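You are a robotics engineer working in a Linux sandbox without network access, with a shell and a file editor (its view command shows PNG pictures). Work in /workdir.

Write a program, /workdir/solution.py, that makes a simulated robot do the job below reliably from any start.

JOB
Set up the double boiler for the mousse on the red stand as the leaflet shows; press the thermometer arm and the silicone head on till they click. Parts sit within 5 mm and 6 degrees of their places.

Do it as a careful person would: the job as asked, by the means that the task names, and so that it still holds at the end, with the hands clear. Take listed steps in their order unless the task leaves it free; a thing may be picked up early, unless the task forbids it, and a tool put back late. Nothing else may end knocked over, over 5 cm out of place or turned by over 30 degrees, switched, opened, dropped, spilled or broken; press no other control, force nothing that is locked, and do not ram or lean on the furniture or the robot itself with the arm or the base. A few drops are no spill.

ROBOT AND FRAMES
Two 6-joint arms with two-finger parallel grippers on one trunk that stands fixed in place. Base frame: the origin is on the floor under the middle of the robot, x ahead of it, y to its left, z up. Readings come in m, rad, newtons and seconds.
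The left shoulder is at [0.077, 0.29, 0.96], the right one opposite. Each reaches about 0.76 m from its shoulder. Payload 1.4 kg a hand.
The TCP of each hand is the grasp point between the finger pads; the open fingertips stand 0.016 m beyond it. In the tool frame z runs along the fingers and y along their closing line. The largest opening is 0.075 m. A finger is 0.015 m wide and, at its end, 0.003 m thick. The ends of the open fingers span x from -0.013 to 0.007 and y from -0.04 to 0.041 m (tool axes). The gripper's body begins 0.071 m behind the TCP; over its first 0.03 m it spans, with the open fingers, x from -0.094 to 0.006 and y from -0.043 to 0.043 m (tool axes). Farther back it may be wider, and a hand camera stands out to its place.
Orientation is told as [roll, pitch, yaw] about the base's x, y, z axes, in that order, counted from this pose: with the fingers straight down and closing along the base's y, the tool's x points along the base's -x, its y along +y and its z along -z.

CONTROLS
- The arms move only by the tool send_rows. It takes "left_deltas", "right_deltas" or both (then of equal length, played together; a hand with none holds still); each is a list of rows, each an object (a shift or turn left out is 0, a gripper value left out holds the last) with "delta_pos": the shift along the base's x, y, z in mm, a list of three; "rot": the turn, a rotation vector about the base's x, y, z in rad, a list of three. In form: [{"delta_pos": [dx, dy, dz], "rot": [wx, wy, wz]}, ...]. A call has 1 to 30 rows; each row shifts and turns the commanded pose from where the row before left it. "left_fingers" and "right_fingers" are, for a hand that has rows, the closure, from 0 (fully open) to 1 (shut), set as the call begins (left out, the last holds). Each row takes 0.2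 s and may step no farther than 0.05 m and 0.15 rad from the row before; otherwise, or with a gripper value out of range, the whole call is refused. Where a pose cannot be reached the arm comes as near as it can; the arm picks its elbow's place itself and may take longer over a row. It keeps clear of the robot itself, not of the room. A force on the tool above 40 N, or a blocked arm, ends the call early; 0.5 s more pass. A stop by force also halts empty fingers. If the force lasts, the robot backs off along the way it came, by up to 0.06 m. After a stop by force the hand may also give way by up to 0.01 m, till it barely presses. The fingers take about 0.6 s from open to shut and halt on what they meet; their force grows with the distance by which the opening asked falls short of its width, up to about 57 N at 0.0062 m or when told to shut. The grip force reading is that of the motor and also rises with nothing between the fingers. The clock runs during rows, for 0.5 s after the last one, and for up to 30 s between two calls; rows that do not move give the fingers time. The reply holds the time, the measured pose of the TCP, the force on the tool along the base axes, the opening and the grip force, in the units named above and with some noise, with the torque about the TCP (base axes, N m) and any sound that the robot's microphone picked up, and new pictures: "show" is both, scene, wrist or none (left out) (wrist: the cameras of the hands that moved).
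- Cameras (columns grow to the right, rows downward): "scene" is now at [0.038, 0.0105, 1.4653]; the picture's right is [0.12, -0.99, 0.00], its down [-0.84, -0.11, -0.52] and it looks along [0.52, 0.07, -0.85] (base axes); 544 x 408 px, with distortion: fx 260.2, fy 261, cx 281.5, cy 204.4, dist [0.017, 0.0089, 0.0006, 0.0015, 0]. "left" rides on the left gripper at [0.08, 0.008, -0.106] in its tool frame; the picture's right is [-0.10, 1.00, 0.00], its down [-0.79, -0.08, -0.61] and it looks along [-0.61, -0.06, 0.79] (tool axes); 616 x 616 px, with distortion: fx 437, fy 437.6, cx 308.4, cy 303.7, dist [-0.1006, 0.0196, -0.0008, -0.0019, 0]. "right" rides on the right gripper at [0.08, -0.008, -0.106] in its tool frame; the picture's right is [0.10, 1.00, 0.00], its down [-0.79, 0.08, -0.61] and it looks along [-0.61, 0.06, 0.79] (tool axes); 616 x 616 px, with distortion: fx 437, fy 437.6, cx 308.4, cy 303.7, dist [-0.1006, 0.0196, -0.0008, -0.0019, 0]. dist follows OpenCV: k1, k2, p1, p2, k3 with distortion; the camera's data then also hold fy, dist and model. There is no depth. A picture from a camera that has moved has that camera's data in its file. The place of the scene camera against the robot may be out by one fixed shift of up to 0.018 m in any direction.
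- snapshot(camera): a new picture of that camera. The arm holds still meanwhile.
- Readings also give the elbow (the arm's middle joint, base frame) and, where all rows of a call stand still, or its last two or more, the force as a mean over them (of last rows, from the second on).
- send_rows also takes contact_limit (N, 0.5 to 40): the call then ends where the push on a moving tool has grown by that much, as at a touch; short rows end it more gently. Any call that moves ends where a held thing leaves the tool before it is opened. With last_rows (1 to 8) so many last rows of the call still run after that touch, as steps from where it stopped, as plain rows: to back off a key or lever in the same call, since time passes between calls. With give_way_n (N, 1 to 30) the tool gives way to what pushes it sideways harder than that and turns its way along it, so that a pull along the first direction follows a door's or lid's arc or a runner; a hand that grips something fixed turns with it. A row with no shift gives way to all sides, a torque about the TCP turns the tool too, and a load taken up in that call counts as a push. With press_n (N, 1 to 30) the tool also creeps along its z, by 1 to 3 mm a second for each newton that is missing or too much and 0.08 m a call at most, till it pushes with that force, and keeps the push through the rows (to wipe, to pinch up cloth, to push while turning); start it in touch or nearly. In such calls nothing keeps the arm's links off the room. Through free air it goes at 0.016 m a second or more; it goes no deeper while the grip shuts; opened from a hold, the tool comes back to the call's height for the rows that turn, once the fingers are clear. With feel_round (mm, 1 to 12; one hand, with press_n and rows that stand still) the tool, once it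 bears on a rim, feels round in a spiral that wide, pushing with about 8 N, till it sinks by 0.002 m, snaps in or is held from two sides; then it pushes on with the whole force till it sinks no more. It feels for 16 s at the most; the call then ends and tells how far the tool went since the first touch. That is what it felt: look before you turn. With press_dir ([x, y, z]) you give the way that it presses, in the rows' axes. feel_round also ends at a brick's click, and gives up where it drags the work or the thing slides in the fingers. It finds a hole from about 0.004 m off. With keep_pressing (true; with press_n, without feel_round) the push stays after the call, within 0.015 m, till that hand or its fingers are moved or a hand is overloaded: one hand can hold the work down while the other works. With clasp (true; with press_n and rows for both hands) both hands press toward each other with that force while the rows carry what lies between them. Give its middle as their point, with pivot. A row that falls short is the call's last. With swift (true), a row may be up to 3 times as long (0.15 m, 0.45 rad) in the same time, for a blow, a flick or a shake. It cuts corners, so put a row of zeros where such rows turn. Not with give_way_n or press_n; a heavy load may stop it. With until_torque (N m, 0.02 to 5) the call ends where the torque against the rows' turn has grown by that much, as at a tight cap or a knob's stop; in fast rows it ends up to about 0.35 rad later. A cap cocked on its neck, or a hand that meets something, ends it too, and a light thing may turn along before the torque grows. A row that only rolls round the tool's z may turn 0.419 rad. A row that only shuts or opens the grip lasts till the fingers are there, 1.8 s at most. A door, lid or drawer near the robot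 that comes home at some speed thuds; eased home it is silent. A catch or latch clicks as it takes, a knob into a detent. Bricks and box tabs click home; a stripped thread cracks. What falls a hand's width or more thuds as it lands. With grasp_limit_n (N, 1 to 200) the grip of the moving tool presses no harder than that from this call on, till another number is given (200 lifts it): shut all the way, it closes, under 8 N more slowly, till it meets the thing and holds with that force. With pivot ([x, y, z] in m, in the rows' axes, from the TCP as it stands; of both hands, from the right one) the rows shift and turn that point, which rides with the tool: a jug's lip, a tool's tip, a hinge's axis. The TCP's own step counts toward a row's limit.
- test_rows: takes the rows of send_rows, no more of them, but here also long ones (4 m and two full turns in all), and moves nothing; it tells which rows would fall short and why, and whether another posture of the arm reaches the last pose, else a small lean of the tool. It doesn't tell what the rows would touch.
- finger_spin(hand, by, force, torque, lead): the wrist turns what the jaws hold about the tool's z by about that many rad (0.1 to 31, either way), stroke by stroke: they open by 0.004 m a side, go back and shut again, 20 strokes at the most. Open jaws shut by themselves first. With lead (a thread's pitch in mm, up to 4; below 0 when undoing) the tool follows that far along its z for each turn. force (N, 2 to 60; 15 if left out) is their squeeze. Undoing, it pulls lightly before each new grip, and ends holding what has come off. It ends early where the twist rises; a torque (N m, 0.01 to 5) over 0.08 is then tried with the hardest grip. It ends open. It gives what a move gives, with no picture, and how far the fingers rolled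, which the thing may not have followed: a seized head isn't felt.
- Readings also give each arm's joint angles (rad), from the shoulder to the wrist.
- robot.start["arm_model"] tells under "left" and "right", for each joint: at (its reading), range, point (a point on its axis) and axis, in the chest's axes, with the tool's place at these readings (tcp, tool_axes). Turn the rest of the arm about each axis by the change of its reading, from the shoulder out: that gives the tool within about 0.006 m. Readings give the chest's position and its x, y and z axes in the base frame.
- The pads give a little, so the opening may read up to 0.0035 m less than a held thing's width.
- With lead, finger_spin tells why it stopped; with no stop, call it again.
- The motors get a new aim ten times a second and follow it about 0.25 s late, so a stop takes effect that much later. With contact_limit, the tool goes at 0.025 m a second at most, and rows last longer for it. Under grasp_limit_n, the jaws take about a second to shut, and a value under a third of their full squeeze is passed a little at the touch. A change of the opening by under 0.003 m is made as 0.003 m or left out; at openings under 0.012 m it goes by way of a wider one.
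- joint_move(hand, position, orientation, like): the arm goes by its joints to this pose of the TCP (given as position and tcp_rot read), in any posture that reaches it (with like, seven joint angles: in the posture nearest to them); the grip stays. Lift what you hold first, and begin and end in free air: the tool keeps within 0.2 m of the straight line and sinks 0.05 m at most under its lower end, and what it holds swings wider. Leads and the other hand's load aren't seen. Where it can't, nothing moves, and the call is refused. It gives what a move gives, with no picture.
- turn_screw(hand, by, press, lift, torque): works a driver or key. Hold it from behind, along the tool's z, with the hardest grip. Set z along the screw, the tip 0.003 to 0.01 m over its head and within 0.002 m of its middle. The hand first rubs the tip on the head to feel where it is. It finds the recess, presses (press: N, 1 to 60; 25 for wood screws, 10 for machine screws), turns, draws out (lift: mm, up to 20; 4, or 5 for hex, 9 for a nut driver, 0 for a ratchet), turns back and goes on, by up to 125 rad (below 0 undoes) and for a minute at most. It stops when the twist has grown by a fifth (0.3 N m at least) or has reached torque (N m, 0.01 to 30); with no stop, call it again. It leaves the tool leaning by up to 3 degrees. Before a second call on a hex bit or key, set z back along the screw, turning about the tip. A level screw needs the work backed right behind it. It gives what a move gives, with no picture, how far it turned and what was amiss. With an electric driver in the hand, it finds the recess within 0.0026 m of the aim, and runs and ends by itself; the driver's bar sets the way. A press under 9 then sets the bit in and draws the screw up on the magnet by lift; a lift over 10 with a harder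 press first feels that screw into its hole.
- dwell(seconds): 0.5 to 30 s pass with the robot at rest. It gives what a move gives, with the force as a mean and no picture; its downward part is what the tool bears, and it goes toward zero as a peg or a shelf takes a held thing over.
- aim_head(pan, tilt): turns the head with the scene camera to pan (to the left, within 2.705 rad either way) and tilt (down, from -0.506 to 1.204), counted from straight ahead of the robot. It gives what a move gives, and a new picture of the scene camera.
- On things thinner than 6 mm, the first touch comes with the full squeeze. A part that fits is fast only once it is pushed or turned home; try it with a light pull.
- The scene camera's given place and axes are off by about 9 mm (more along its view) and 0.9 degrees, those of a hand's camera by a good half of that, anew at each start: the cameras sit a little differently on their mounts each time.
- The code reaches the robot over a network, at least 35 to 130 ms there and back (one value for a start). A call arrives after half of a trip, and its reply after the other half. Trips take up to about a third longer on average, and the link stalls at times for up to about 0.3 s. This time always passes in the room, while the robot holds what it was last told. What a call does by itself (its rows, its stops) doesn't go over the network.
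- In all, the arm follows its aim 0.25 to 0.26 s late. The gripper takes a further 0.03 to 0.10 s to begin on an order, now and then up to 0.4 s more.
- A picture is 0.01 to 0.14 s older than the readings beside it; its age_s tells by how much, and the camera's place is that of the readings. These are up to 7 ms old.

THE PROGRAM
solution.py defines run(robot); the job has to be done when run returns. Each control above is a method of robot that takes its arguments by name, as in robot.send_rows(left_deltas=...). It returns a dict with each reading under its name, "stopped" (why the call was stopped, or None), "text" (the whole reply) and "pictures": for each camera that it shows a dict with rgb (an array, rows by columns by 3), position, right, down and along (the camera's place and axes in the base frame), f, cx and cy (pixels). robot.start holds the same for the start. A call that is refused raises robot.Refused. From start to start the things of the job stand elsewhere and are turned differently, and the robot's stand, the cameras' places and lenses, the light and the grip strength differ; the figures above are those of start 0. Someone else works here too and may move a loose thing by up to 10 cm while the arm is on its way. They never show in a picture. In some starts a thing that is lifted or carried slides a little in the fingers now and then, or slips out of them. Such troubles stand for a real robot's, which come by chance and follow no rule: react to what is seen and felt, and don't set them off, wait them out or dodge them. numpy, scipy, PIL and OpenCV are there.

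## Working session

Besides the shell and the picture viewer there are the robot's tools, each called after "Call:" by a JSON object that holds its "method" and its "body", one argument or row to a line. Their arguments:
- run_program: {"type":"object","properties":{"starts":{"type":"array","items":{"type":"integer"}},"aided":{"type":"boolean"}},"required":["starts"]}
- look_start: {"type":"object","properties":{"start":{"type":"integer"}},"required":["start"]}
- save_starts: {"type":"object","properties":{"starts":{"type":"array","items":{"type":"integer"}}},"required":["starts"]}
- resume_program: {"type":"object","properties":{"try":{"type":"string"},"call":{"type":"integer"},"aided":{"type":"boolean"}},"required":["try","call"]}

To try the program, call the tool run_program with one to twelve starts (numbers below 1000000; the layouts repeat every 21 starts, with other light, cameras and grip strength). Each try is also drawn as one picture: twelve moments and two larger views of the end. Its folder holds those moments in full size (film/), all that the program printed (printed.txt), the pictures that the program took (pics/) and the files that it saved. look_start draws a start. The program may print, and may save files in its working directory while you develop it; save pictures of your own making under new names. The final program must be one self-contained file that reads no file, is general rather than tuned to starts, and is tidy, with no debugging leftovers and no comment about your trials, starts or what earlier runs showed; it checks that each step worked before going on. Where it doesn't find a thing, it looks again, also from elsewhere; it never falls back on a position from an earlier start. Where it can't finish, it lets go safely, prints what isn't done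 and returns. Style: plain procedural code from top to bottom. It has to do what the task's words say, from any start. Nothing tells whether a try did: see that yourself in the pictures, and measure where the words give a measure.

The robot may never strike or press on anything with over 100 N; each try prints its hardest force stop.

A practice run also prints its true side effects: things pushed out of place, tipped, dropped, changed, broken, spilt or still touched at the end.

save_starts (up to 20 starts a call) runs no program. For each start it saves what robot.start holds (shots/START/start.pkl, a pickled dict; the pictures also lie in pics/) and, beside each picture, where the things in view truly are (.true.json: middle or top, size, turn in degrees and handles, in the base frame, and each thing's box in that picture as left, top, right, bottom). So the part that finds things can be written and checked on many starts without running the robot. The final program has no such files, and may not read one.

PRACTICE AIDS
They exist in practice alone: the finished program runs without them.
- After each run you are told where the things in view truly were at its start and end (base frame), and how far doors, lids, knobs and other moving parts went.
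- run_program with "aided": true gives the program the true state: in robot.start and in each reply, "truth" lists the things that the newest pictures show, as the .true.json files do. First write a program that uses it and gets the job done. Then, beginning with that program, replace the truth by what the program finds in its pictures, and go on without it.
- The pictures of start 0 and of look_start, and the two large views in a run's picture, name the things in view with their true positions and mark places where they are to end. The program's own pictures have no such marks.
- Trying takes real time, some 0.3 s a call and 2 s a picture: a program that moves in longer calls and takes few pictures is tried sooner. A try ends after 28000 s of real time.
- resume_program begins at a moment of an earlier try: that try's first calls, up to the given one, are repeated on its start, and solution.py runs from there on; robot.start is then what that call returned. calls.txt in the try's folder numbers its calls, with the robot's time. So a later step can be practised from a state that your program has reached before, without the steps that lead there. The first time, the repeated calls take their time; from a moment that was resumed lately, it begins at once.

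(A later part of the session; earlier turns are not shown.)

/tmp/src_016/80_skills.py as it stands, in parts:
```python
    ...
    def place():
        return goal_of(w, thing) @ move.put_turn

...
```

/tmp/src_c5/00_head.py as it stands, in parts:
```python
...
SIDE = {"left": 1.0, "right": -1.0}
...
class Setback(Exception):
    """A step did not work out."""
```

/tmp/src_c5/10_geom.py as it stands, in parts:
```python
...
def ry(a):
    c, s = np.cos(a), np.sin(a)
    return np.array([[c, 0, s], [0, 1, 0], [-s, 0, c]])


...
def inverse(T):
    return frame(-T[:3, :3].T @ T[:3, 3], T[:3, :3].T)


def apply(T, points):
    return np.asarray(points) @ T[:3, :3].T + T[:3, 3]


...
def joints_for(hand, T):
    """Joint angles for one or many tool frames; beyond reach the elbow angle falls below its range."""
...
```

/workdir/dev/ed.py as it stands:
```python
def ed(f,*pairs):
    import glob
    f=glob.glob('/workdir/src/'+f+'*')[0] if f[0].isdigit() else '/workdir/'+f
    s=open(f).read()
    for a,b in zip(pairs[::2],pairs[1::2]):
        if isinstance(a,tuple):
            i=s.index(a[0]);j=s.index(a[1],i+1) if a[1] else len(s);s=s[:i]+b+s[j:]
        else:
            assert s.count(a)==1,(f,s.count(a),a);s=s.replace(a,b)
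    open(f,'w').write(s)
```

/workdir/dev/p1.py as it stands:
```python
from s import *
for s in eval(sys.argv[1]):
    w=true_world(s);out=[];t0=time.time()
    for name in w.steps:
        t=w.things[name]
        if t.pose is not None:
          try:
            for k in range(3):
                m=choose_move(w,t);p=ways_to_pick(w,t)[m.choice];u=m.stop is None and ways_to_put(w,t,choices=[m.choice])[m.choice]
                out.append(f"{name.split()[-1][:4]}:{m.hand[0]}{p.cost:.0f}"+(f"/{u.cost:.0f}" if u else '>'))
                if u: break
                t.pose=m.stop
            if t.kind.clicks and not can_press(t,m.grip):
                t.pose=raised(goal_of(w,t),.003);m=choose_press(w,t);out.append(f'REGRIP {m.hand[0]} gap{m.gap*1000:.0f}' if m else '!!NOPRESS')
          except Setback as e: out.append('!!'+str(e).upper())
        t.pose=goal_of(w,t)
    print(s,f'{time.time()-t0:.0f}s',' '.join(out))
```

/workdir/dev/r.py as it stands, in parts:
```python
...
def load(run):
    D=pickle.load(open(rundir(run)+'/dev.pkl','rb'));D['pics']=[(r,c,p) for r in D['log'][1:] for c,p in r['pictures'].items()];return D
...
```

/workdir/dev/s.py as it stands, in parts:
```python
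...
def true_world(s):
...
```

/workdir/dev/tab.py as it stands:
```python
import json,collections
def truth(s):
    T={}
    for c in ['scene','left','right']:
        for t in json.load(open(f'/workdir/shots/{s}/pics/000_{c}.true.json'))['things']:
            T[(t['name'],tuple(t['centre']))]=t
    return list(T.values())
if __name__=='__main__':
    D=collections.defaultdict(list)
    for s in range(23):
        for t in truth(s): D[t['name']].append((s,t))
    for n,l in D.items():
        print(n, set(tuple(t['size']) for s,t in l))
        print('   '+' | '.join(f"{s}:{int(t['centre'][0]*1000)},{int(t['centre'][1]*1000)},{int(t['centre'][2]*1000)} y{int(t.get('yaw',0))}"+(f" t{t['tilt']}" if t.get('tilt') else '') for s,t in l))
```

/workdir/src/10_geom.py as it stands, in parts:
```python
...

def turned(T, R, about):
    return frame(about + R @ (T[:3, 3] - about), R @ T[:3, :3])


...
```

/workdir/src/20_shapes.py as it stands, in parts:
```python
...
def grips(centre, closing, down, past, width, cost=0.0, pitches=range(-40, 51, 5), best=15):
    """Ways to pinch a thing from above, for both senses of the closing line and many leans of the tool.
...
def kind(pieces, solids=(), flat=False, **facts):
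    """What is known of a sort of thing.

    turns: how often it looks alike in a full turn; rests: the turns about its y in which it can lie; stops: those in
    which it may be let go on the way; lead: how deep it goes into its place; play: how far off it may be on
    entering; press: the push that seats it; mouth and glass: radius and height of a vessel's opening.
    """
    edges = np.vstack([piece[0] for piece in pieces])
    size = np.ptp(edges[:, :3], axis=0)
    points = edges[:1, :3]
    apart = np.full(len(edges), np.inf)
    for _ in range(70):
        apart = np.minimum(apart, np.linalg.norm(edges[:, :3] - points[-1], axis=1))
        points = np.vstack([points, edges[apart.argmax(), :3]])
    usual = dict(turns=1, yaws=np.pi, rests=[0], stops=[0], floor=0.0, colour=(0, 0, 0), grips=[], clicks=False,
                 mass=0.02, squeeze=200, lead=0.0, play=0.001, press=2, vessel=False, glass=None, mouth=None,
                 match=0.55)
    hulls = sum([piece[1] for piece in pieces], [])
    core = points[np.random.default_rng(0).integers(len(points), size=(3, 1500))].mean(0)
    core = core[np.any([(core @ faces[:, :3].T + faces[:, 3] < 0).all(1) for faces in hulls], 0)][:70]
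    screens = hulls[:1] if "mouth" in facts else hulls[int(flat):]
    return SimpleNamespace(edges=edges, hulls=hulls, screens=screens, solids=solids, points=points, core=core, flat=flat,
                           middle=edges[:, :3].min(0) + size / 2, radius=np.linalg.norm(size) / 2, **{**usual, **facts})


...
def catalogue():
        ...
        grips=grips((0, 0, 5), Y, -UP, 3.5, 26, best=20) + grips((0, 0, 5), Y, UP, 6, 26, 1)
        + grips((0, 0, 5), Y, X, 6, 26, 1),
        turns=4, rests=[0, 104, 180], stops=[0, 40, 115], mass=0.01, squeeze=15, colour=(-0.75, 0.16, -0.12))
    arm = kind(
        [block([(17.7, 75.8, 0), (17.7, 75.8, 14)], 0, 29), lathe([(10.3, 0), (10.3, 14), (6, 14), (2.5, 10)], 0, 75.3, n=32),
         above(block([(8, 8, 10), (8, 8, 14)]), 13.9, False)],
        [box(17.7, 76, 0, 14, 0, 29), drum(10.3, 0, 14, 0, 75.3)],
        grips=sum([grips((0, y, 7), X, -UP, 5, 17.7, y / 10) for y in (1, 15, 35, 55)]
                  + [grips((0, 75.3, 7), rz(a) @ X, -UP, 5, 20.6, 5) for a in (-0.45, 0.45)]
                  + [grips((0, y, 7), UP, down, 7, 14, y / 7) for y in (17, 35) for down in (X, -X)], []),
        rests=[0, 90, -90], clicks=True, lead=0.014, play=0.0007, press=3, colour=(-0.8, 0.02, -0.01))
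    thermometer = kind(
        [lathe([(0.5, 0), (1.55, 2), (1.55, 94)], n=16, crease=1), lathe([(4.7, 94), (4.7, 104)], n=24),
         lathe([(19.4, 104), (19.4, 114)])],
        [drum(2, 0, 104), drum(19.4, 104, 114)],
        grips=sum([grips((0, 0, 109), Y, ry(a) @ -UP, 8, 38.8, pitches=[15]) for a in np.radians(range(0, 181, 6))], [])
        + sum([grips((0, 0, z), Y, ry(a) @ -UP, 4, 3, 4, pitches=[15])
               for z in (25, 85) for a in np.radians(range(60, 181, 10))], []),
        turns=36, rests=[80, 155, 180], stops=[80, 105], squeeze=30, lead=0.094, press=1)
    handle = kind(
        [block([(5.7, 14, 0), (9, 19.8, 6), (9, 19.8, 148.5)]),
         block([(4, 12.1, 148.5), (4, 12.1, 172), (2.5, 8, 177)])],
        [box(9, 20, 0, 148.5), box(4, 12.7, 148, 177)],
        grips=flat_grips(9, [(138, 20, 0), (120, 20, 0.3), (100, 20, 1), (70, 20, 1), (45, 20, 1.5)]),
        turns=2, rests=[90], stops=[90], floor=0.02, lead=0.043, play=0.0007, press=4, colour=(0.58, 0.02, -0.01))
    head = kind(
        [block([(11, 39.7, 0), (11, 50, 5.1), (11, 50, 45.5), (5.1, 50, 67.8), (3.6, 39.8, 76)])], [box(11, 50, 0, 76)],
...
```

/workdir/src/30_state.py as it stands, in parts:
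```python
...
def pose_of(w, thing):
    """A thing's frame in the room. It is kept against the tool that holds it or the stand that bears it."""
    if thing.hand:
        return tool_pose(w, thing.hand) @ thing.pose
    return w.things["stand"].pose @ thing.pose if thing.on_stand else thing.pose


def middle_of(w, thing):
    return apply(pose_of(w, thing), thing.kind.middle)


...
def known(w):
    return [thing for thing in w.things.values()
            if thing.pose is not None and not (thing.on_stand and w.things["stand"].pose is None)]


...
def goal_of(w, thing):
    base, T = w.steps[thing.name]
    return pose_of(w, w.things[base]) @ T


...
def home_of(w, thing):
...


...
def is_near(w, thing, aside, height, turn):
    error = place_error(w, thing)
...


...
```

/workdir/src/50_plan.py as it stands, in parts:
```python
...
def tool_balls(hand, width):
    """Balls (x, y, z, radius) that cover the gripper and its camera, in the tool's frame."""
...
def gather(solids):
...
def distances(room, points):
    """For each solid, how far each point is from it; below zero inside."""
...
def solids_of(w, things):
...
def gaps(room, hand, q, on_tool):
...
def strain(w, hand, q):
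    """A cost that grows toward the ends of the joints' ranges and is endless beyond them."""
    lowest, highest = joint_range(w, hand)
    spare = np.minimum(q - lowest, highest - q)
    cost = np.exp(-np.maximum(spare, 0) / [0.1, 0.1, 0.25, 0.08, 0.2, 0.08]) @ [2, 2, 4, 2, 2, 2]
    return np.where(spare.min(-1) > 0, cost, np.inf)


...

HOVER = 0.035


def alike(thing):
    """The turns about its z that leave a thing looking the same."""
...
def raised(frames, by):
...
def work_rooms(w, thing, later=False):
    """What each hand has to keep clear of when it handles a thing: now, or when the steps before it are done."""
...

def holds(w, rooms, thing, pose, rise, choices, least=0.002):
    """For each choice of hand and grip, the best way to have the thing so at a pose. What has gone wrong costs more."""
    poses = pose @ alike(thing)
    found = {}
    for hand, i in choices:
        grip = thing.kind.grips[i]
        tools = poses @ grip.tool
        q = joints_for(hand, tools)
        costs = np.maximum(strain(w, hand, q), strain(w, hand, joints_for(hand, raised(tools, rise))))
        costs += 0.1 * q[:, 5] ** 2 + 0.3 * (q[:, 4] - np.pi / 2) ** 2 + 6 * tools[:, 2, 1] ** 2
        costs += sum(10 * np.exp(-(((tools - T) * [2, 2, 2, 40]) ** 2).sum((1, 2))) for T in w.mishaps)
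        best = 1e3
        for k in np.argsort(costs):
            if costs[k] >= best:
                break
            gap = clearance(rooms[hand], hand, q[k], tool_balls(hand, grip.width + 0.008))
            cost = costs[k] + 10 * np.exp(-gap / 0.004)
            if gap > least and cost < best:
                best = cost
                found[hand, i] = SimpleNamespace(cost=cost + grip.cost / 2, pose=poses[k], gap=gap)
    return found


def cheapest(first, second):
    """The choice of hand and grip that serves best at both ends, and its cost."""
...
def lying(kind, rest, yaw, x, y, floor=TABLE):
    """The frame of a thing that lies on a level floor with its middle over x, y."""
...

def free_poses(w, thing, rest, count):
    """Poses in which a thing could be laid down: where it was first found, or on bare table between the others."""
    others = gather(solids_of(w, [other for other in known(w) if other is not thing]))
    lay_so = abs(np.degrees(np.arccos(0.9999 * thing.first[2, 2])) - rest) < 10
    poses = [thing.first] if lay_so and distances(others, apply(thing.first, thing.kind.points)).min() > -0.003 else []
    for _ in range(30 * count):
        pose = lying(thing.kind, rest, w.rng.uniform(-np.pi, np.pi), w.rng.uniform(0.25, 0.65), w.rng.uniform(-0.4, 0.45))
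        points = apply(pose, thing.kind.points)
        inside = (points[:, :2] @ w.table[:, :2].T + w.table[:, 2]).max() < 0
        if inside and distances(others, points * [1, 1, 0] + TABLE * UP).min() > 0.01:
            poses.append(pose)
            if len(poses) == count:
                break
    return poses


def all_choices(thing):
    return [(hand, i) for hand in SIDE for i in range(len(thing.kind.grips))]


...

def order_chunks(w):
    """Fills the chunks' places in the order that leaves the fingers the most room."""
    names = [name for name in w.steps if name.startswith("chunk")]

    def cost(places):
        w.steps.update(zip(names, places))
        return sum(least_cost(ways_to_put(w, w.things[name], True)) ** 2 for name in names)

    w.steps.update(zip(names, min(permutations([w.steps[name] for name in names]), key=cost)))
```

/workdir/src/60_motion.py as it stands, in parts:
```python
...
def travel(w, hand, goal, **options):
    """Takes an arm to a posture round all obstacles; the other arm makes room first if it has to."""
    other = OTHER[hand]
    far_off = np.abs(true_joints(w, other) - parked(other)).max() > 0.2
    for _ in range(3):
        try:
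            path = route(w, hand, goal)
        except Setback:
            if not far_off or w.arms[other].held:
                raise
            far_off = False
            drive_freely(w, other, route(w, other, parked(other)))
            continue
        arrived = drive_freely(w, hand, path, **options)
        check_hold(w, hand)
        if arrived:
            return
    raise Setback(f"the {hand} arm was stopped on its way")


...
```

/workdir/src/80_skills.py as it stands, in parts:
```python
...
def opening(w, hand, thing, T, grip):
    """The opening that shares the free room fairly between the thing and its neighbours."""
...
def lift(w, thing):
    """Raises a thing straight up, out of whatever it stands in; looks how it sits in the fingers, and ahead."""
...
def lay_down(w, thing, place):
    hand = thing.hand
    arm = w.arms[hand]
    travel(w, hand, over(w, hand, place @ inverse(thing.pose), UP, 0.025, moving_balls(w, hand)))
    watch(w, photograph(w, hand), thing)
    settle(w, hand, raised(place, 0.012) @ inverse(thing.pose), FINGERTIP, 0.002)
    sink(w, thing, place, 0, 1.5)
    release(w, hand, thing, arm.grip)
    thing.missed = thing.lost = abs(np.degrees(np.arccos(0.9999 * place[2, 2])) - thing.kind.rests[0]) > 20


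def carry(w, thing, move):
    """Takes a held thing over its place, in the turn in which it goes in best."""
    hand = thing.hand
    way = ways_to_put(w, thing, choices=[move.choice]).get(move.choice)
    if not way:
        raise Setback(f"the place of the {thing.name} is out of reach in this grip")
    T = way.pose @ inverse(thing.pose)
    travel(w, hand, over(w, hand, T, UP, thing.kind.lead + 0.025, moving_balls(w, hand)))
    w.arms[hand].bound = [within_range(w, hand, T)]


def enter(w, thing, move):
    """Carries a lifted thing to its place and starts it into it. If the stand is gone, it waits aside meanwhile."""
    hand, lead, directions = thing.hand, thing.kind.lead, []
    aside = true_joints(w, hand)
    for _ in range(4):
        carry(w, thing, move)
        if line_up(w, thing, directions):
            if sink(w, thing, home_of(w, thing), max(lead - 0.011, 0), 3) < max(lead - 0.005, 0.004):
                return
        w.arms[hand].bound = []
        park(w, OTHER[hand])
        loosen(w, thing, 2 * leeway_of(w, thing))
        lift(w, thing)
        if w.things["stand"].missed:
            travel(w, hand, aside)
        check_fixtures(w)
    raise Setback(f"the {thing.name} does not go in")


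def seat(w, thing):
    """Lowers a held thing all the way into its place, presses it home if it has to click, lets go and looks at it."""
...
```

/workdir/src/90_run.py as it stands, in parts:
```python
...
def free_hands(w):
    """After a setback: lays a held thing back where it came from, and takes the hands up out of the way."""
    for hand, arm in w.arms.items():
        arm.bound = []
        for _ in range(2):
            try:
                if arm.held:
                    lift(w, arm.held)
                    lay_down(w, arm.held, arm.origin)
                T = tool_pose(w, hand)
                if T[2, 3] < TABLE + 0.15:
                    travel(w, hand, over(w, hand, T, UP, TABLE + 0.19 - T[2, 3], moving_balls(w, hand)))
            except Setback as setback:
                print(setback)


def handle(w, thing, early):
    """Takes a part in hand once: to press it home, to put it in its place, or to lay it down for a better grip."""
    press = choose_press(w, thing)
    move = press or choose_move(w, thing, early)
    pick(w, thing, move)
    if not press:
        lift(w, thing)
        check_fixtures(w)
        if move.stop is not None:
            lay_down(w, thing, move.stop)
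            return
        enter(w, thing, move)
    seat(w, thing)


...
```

View /workdir/dev/v.jpg

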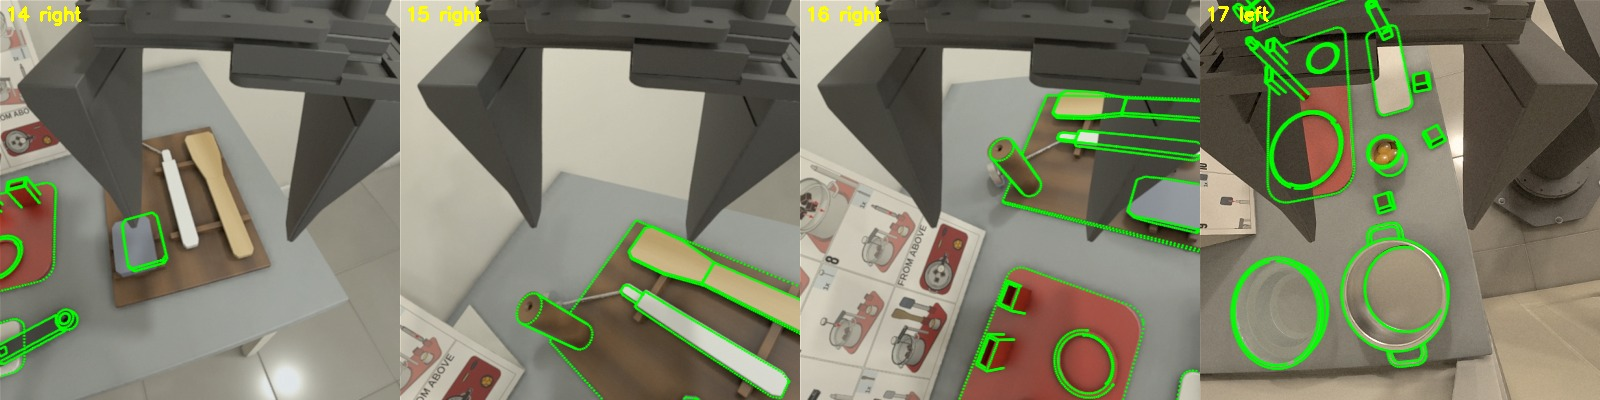

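```bash
cd /workdir/dev && python3 - <<'E'
from ed import ed
ed('20','for a in (-0.45, 0.45)]','for a in (-0.17, 0.17)]','for y in (17, 35) for down','for y in (22, 35) for down',
'for z in (25, 85) for a','for z in (25, 45, 65, 85) for a','squeeze=30, lead=0.094,','squeeze=30, lead=0.094, stem=0.094,',
'lead=0.0, play','lead=0.0, stem=0.0, play',
'''lead: how deep it goes into its place; play: how far off it may be on
    entering; press: the push that seats it; mouth and glass: radius and height of a vessel's opening.''',
'''lead: how deep it goes into its place; stem: how much of it the fingers must
    leave free for that; play: how far off it may be on entering; press: the push that seats it; floor: the height at
    which a utensil usually lies; mouth and glass: radius and height of a vessel's opening.''')
ed('50','''    cost = np.exp(-np.maximum(spare, 0) / [0.1, 0.1, 0.25, 0.08, 0.2, 0.08]) @ [2, 2, 4, 2, 2, 2]
    return np.where(spare.min(-1) > 0, cost, np.inf)''','''    near = np.exp(-np.maximum(spare, 0) / [0.1, 0.1, 0.25, 0.08, 0.2, 0.08])
    return np.where(spare.min(-1) > 0, (near + 3 * near ** 3) @ [2, 2, 4, 2, 2, 2], np.inf)''',
'HOVER = 0.035\n','HOVER = 0.035\nHELD = -1\n',
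'def holds(','''def grip_of(w, thing, i):
    """One of a thing's grips by its number; HELD is the one that it really has in the fingers."""
    if i == HELD:
        return SimpleNamespace(**{**vars(w.arms[thing.hand].grip), "tool": inverse(thing.pose)})
    return thing.kind.grips[i]


def holds(''','        grip = thing.kind.grips[i]\n','        grip = grip_of(w, thing, i)\n',
('def all_choices(','def order_chunks'),'''def all_choices(thing, serves=None):
    if thing.hand:
        return [(thing.hand, HELD)]
    return [(hand, i) for hand in SIDE for i, grip in enumerate(thing.kind.grips) if not serves or serves(thing, grip)]


def can_put(thing, grip):
    return grip.centre[2] > thing.kind.stem


def can_press(thing, grip):
    return thing.kind.clicks and np.linalg.norm(grip.centre[:2]) < 0.025


def least_cost(ways):
    return min([way.cost for way in ways.values()], default=100)


def ways_to_pick(w, thing, later=False, serves=None):
    if thing.hand:
        return {(thing.hand, HELD): SimpleNamespace(cost=0, pose=pose_of(w, thing), gap=0)}
    rooms, pose, choices = work_rooms(w, thing, later)[0], pose_of(w, thing), all_choices(thing, serves)
    return holds(w, rooms, thing, pose, 0.015, choices) or holds(w, rooms, thing, pose, 0, choices, -0.004)


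def ways_to_put(w, thing, later=False, as_held=False):
    (rooms, goal), choices = work_rooms(w, thing, later), all_choices(thing, can_put)
    if as_held:
        choices = [(thing.hand, HELD)] if can_put(thing, w.arms[thing.hand].grip) else []
    return (holds(w, rooms, thing, goal, thing.kind.lead + 0.01, choices)
            or holds(w, rooms, thing, goal, thing.kind.lead, choices, -0.005))


def new_move(w, thing, choice, way, stop=None):
    return SimpleNamespace(hand=choice[0], grip=grip_of(w, thing, choice[1]), start=way.pose, gap=way.gap, stop=stop)


def choose_move(w, thing, early=False, planned=None):
    """Hand and grip with which to take a thing to its place if one grip serves, else to a stop on the way.

    An early move always ends at a stop. A thing that lies upside down is turned over stop by stop.
    """
    rooms, later = work_rooms(w, thing)[0], work_rooms(w, thing, early)[0]
    picks, puts = ways_to_pick(w, thing), ways_to_put(w, thing, early)
    if not thing.hand and not (picks and puts):
        raise Setback(f"no grip reaches the {thing.name}" + (" in its place" if picks else ""))
    choice, best = cheapest(picks, {} if early else ways_to_put(w, thing, as_held=True) if thing.hand else puts)
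    stop, detour = None, 3
    if best > detour + 3 + least_cost(picks) + least_cost(puts):
        for rank, rest in enumerate(thing.kind.stops):
            downs = -ry(np.radians(rest))[2] @ alike(thing)[:, :3, :3]
            ranked = [[c for c in sorted(ways, key=lambda c: ways[c].cost)
                       if (downs @ grip_of(w, thing, c[1]).tool[:3, 2]).max() > 0.55] for ways in (picks, {} if rank else puts)]
            if not ranked[0] or best < 40 * rank:
                continue
            for pose in free_poses(w, thing, rest, [thing.first] + ([] if planned is None else [planned])):
                tried = [set(ways[:3] + [ways[i] for i in w.rng.permutation(len(ways))[:6]]) for ways in ranked]
                stops = holds(w, rooms, thing, pose, 0.015, tried[0])
                first, cost = cheapest(picks, stops)
                cost += 4 * np.linalg.norm(pose[:2, 3] - middle_of(w, thing)[:2])
                if cost + detour < best:
                    onward = cheapest(holds(w, later, thing, pose, 0.03, tried[1], 0.006), puts)[1]
                    cost += detour + min(onward, 40 * (rank + 1))
                    if cost < best:
                        choice, best, stop = first, cost, stops[first].pose
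    if choice is None:
        raise Setback(f"no way to bring the {thing.name} to its place")
    return new_move(w, thing, choice, picks[choice], stop)


def choose_press(w, thing):
    """A grip in which to press home a part that sits loosely on its place, or None."""
    loose = not thing.pressed and is_near(w, thing, 0.005, 0.7 * thing.kind.lead, 0.2)
    picks = ways_to_pick(w, thing, serves=can_press) if loose else {}
    choice = cheapest(picks, picks)[0]
    return choice and new_move(w, thing, choice, picks[choice])


''','''def all_choices(thing, serves=None):
    if thing.hand:
        return [(thing.hand, HELD)]
''','''def all_choices(thing, serves=None):
''',
('def free_poses(','        pose = lying(thing.kind, rest, w.rng'),'''def free_poses(w, thing, rest, proposed, count=300):
    """Poses in which a thing could be laid down: those proposed that are free, and more on bare table between the others."""
    others = gather(solids_of(w, [other for other in known(w) if other is not thing]))
    poses = [pose for pose in proposed
             if abs(tilt_of(pose) - rest) < 10 and distances(others, apply(pose, thing.kind.points)).min() > -0.003]
    for _ in range(30 * count):
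''')
ed('10','def turned(','''def tilt_of(T):
    return np.degrees(np.arccos(np.clip(T[2, 2], -1, 1)))


def turned(''')
ed('80','abs(np.degrees(np.arccos(0.9999 * place[2, 2])) - thing.kind.rests[0])','abs(tilt_of(place) - thing.kind.rests[0])',
'def carry(w, thing, move):','def carry(w, thing):','choices=[move.choice]).get(move.choice)','as_held=True).get((hand, HELD))',
'def enter(w, thing, move):','def enter(w, thing):','        carry(w, thing, move)','        carry(w, thing)',
'''    for _ in range(4):
        carry''','''    for _ in range(3):
        carry''',
'''    raise Setback(f"the {thing.name} does not go in")''','''    w.mishaps.append(home_of(w, thing) @ inverse(thing.pose))
    raise Setback(f"the {thing.name} does not go in")''')
ed('90',('        if move.stop is not None:','    seat(w'),'''        stop = choose_move(w, thing, early, move.stop).stop
        if stop is not None:
            lay_down(w, thing, stop)
            return
        enter(w, thing)
''','lays a held thing back where it came from, and','lays a held thing down, at worst where it came from, and',
'''        for _ in range(2):
            try:
                if arm.held:
                    lift(w, arm.held)
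                    lay_down(w, arm.held, arm.origin)''','''        for last in (False, False, True):
            try:
                if arm.held:
                    lift(w, arm.held)
                    lay_down(w, arm.held, arm.origin if last else choose_move(w, arm.held, True, arm.origin).stop)''')
ed('dev/p1.py',('                m=choose_move','                if u: break'),'''                m=choose_move(w,t);ch=m.hand,[g is m.grip for g in t.kind.grips].index(True);p=ways_to_pick(w,t)[ch];u=m.stop is None and ways_to_put(w,t)[ch]
                out.append(f"{name.split()[-1][:4]}:{m.hand[0]}{p.cost:.0f}"+(f"/{u.cost:.0f}" if u else '>'))
''')
E
(python3 p1.py "range(0,21,2)" > /tmp/a.txt & python3 p1.py "range(1,21,2)" > /tmp/b.txt; wait); sort -n /tmp/a.txt /tmp/b.txt | sed 's/pot:.*1:/1:/;s/cup:[^ ]* //'
```

```text
0 6s 1:l1/1 2:l2/4 3:l4/16 arm:r1> arm:l4/7 REGRIP r gap8 ther:l5/1 hand:r1> hand:l2/1 head:r2/0 spat:r1> spat:l1/1
1 4s 1:l1/1 2:l2/2 3:l2/4 arm:r1/3 ther:r4/2 hand:r2/3 head:r2/1 spat:r1/3
2 4s 1:l1/1 2:l1/2 3:l2/2 arm:r1/3 ther:l1/3 hand:r2/2 head:r2/1 spat:r1/2
3 5s 1:l1/1 !!NO GRIP REACHES THE CHUNK 2 3:l2/2 arm:l2/3 ther:r1/1 hand:r3/3 head:r2/1 spat:r1> spat:l1/1
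4 6s 1:l1/1 2:l2/2 3:l2/2 arm:r2/3 ther:r3/1 hand:r3/5 head:r2/1 spat:r0> spat:r1> spat:l2/1
5 3s 1:l2/1 2:l1/2 3:l1/4 arm:r4/5 hand:r3/1 head:r2/0 spat:r1/2
6 10s 1:l1/1 2:l1/3 3:l1/8 arm:r3> arm:l1> arm:l1> ther:l3> ther:l0/1 hand:r1> hand:r2/0 head:r2/0 spat:r1/4
7 4s pot:l0/1 bowl:l0/1 !!NO GRIP REACHES THE CHUNK 1 2:l1/2 3:l2/2 arm:r10/9 REGRIP l gap10 ther:r4/0 hand:r2/2 head:r2/1 spat:r1/2
8 4s 1:l6/1 2:r2/2 3:l1/2 arm:r1/3 ther:r1/1 hand:r2/2 head:r1/1 spat:r1/2
9 8s 1:l1/1 2:l1/2 3:l2/4 arm:l1/4 ther:r6> ther:r0/0 hand:r0> hand:r1/1 head:r2/1 spat:r1> spat:l1/1
10 6s 1:l1/1 2:l1/3 3:l1/7 arm:r1> arm:l4/5 REGRIP r gap8 ther:r2> ther:r0/1 hand:r3/1 head:r2/0 spat:r1/2
11 4s 1:l1/1 2:l1/2 3:l2/2 arm:r15/3 REGRIP l gap10 ther:l2/2 hand:r3/3 head:r2/1 spat:r2/3
12 10s 1:l2/1 2:l1/8 3:l1/9 arm:l2> arm:r1> arm:r1> ther:r6> ther:r0/1 hand:r0> hand:l1/5 head:r1/0 spat:r0> spat:l1/1
13 7s 1:l1/1 2:l1/2 3:l2/2 arm:l1/3 ther:r2/1 hand:r3/1 head:r1/1 spat:r1/2
14 4s 1:l1/1 2:l2/2 3:l1/2 arm:l2/3 ther:r4/2 hand:r2/1 head:r2/0 spat:r1/1
15 7s 1:l1/1 2:l2/2 3:l1/2 arm:r1> arm:l1/3 ther:r2> ther:r0/1 hand:r2/1 head:r1/0 spat:r1/1
16 7s 1:l4/5 2:l3/2 3:r2> 3:l1/2 arm:l1/3 ther:r0/0 hand:r2/1 head:r1/1 spat:r1/2
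17 7s 1:l1/1 2:l1/3 3:l2/3 arm:r7/5 ther:r6> ther:r0/1 hand:r0> hand:r1/0 head:r2/1 spat:r1> spat:l1/1
18 7s 1:l1/1 2:l4/3 3:l1/2 !!NO GRIP REACHES THE THERMOMETER ARM ther:l3> ther:r0/0 hand:r2/1 head:r2/1 spat:r0/2
19 4s 1:l1/1 2:l1/2 3:l2/2 arm:r2/5 ther:r1/0 hand:r4/1 head:r2/1 spat:r1/3
20 8s 1:l1/1 2:l1/2 3:l1/2 arm:r1> arm:l1/3 ther:r2> ther:r0/0 hand:r6/2 head:r2/0 spat:r1> spat:l1/1
```

```bash
cd /workdir/dev && cat > p3.py <<'E'
from s import *
def show(w,t,P,rise,top=4):
    rooms=work_rooms(w,t)[0];P=P@alike(t);best={}
    names=[u.name for u in known(w) if u is not t for _ in u.kind.solids]+['table']+['room']*200
    for h,i in all_choices(t):
        g=t.kind.grips[i];T=P@g.tool;q=joints_for(h,T);c=np.maximum(strain(w,h,q),strain(w,h,joints_for(h,raised(T,rise))))
        for k in np.flatnonzero(np.isfinite(c)):
            G=gaps(rooms[h],h,q[k],tool_balls(h,g.width+.008));key=(h[0],int(g.centre[1]*1000),round(g.tool[1,1],1))
            cost=c[k]+10*np.exp(-G.min()/.004)
            if key not in best or cost<best[key][0]: best[key]=(round(cost,1),round(G.min()*1000,1),names[G.argmin()][-7:],'lean',round(np.degrees(np.arccos(-T[k,2,2]))),np.degrees(q[k]).round())
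    for k,v in sorted(best.items(),key=lambda kv:kv[1][0])[:top]: print('  ',k,*v)
def upto(s,name):
    w=true_world(s)
    for n in w.steps:
        if n==name: break
        w.things[n].pose=goal_of(w,w.things[n])
    return w,w.things[name]
if __name__=='__main__':
  for s in (7,11,18):
    w,t=upto(s,'thermometer arm');print(s,'pick',t.pose[:3,3],t.pose[:3,1]);show(w,t,t.pose,.015,3)
  for s in (6,12):
    w,t=upto(s,'thermometer arm');print(s,'put',goal_of(w,t)[:3,3],goal_of(w,t)[:3,1]);show(w,t,goal_of(w,t),.024,7)
E
python3 p3.py
```

```text
7 pick [ 0.62 -0.2   0.74] [ 0.44 -0.9   0.  ]
   ('r', 75, np.float64(0.2)) 6.9 10.2 table lean 30 [  15.   77.   43.   49.  118. -114.]
   ('r', 75, np.float64(-0.2)) 17.0 -1.1 stand lean 40 [ 11.  77.  35.  48. 126.  59.]
   ('r', 22, np.float64(0.0)) 220265.2 -40.0 table lean 90 [ -9.  90.  71. -71.  30.  90.]
11 pick [ 0.61 -0.31  0.74] [ 0.29 -0.96  0.  ]
   ('r', 55, np.float64(0.0)) 11.8 0.8 rest lean 45 [  3.  77.  36.  54. 133.  70.]
   ('r', 35, np.float64(0.0)) 15.5 0.1 rest lean 40 [  4.  77.  33.  59. 129.  73.]
   ('r', 15, np.float64(0.0)) 106.1 -9.1 rest lean 35 [  4.  78.  30.  63. 124.  74.]
18 pick [ 0.62 -0.15  0.74] [ 0.93 -0.37  0.  ]
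   ('r', 1, np.float64(0.0)) 28.8 -4.2 leaflet lean 50 [ 23.  58.  81.   1. 123.  33.]
   ('r', 15, np.float64(0.0)) 50.0 -6.4 leaflet lean 50 [ 22.  60.  77.   2. 122.  32.]
   ('r', 35, np.float64(0.0)) 52.8 -6.6 leaflet lean 45 [ 19.  65.  64.  14. 118.  32.]
6 put [0.6  0.07 0.89] [0.03 1.   0.  ]
   ('r', 35, np.float64(0.0)) 0.2 18.5 stand lean 90 [ 46.  67.  79. -55. 113. -90.]
   ('l', 35, np.float64(0.0)) 0.7 18.5 stand lean 90 [ 31.  53. 112. -76. 144.  90.]
   ('r', 22, np.float64(0.0)) 1.7 7.6 stand lean 90 [ 48.  69.  73. -53. 125. -90.]
   ('l', 22, np.float64(0.0)) 2.2 7.6 stand lean 90 [ 29.  52. 115. -78. 132.  90.]
12 put [ 0.59 -0.04  0.89] [0.05 1.   0.  ]
   ('l', 35, np.float64(0.0)) 0.3 16.9 stand lean 90 [ 40.  57. 103. -70. 112. -90.]
   ('r', 35, np.float64(0.0)) 0.4 17.4 bowl lean 90 [ 39.  55. 107. -72. 112. -90.]
   ('r', 22, np.float64(0.0)) 1.6 7.8 stand lean 90 [ 42.  58.  99. -67. 130. -90.]
   ('l', 22, np.float64(0.0)) 1.7 7.9 stand lean 90 [ 41.  57. 102. -69. 138.  90.]
   ('r', 1, np.float64(0.0)) 19.0 6.0 stand lean 40 [ 12.  66.  35.  67.  52. 109.]
```

```bash
cd /workdir/dev && python3 - <<'E'
from r import *
for run in ['21_27','22_31']:
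    D=load(run);prev=None
    for c,e in enumerate(D['log']):
        st=e.get('state')
        if not st: continue
        p,h=st['things']['thermometer arm'][:2]
        if h and prev is None: first=p;c0=c
        if not h and prev is not None:
            f=lambda p:(round(np.degrees(np.arctan(p[1,1]/p[1,0]))),inverse(p)[:3,2].round(2),inverse(p)[:3,0].round(1),(apply(inverse(p),[0,0,.016])*1000).round())
            print(run,c0,*f(first),'->',f(prev)[0])
        prev=p if h else None
E
```

```text
21_27 306 0 [ 0.    0.71 -0.7 ] [ 0.  -0.7 -0.7] [0. 4. 5.] -> 0
21_27 328 26 [ 0.33 -0.69 -0.64] [-0.3  0.6 -0.8] [ 1. 72.  7.] -> 9
21_27 408 26 [ 0.33 -0.68 -0.65] [-0.3  0.6 -0.8] [ 0. 75.  3.] -> 21
21_27 463 26 [ 0.33 -0.69 -0.65] [-0.3  0.6 -0.8] [ 0. 75.  5.] -> 21
21_27 527 26 [ 0.33 -0.69 -0.65] [-0.3  0.6 -0.8] [ 1. 74.  4.] -> 20
22_31 210 -26 [ 0.33  0.69 -0.64] [-0.3 -0.6 -0.8] [ 1. 78.  6.] -> -8
22_31 313 -26 [ 0.33  0.69 -0.64] [-0.3 -0.6 -0.8] [ 2. 79.  7.] -> -8
22_31 423 0 [ 0.  0. -1.] [ 0. -1. -0.] [ 0. -1.  3.] -> 0
22_31 445 26 [ 0.31 -0.64 -0.71] [-0.3  0.6 -0.7] [ 2. 72.  8.] -> 22
```

```bash
cd /workdir; wc -l src/*; ls dev
```

```text
   46 src/00_head.py
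  122 src/10_geom.py
  225 src/20_shapes.py
  203 src/30_state.py
  250 src/40_vision.py
  377 src/50_plan.py
  149 src/60_motion.py
  355 src/70_find.py
  215 src/80_skills.py
  100 src/90_run.py
 2042 total
a.txt
a1.py
a2.py
b.py
base0.py
c1.py
c2.py
c3.py
c4.py
c5.py
c6.py
cal.pkl
d1.py
d2.py
e1.py
e2.py
ed.py
f1.py
f2.py
f3.py
f4.py
fb.py
g1.py
h1.py
k1.py
kin.py
log.py
m1.jpg
m1.py
m2.jpg
m2.py
m3.py
m4.py
m5.py
mk.sh
mont.py
o.py
o1.py
p1.py
p2.py
p3.py
probe.py
r.py
rp.py
s.py
st.py
t2.py
t3.py
t4.py
t5.py
t6.py
t7.py
tab.py
tr.sh
v.jpg
v0.py
v2.jpg
```

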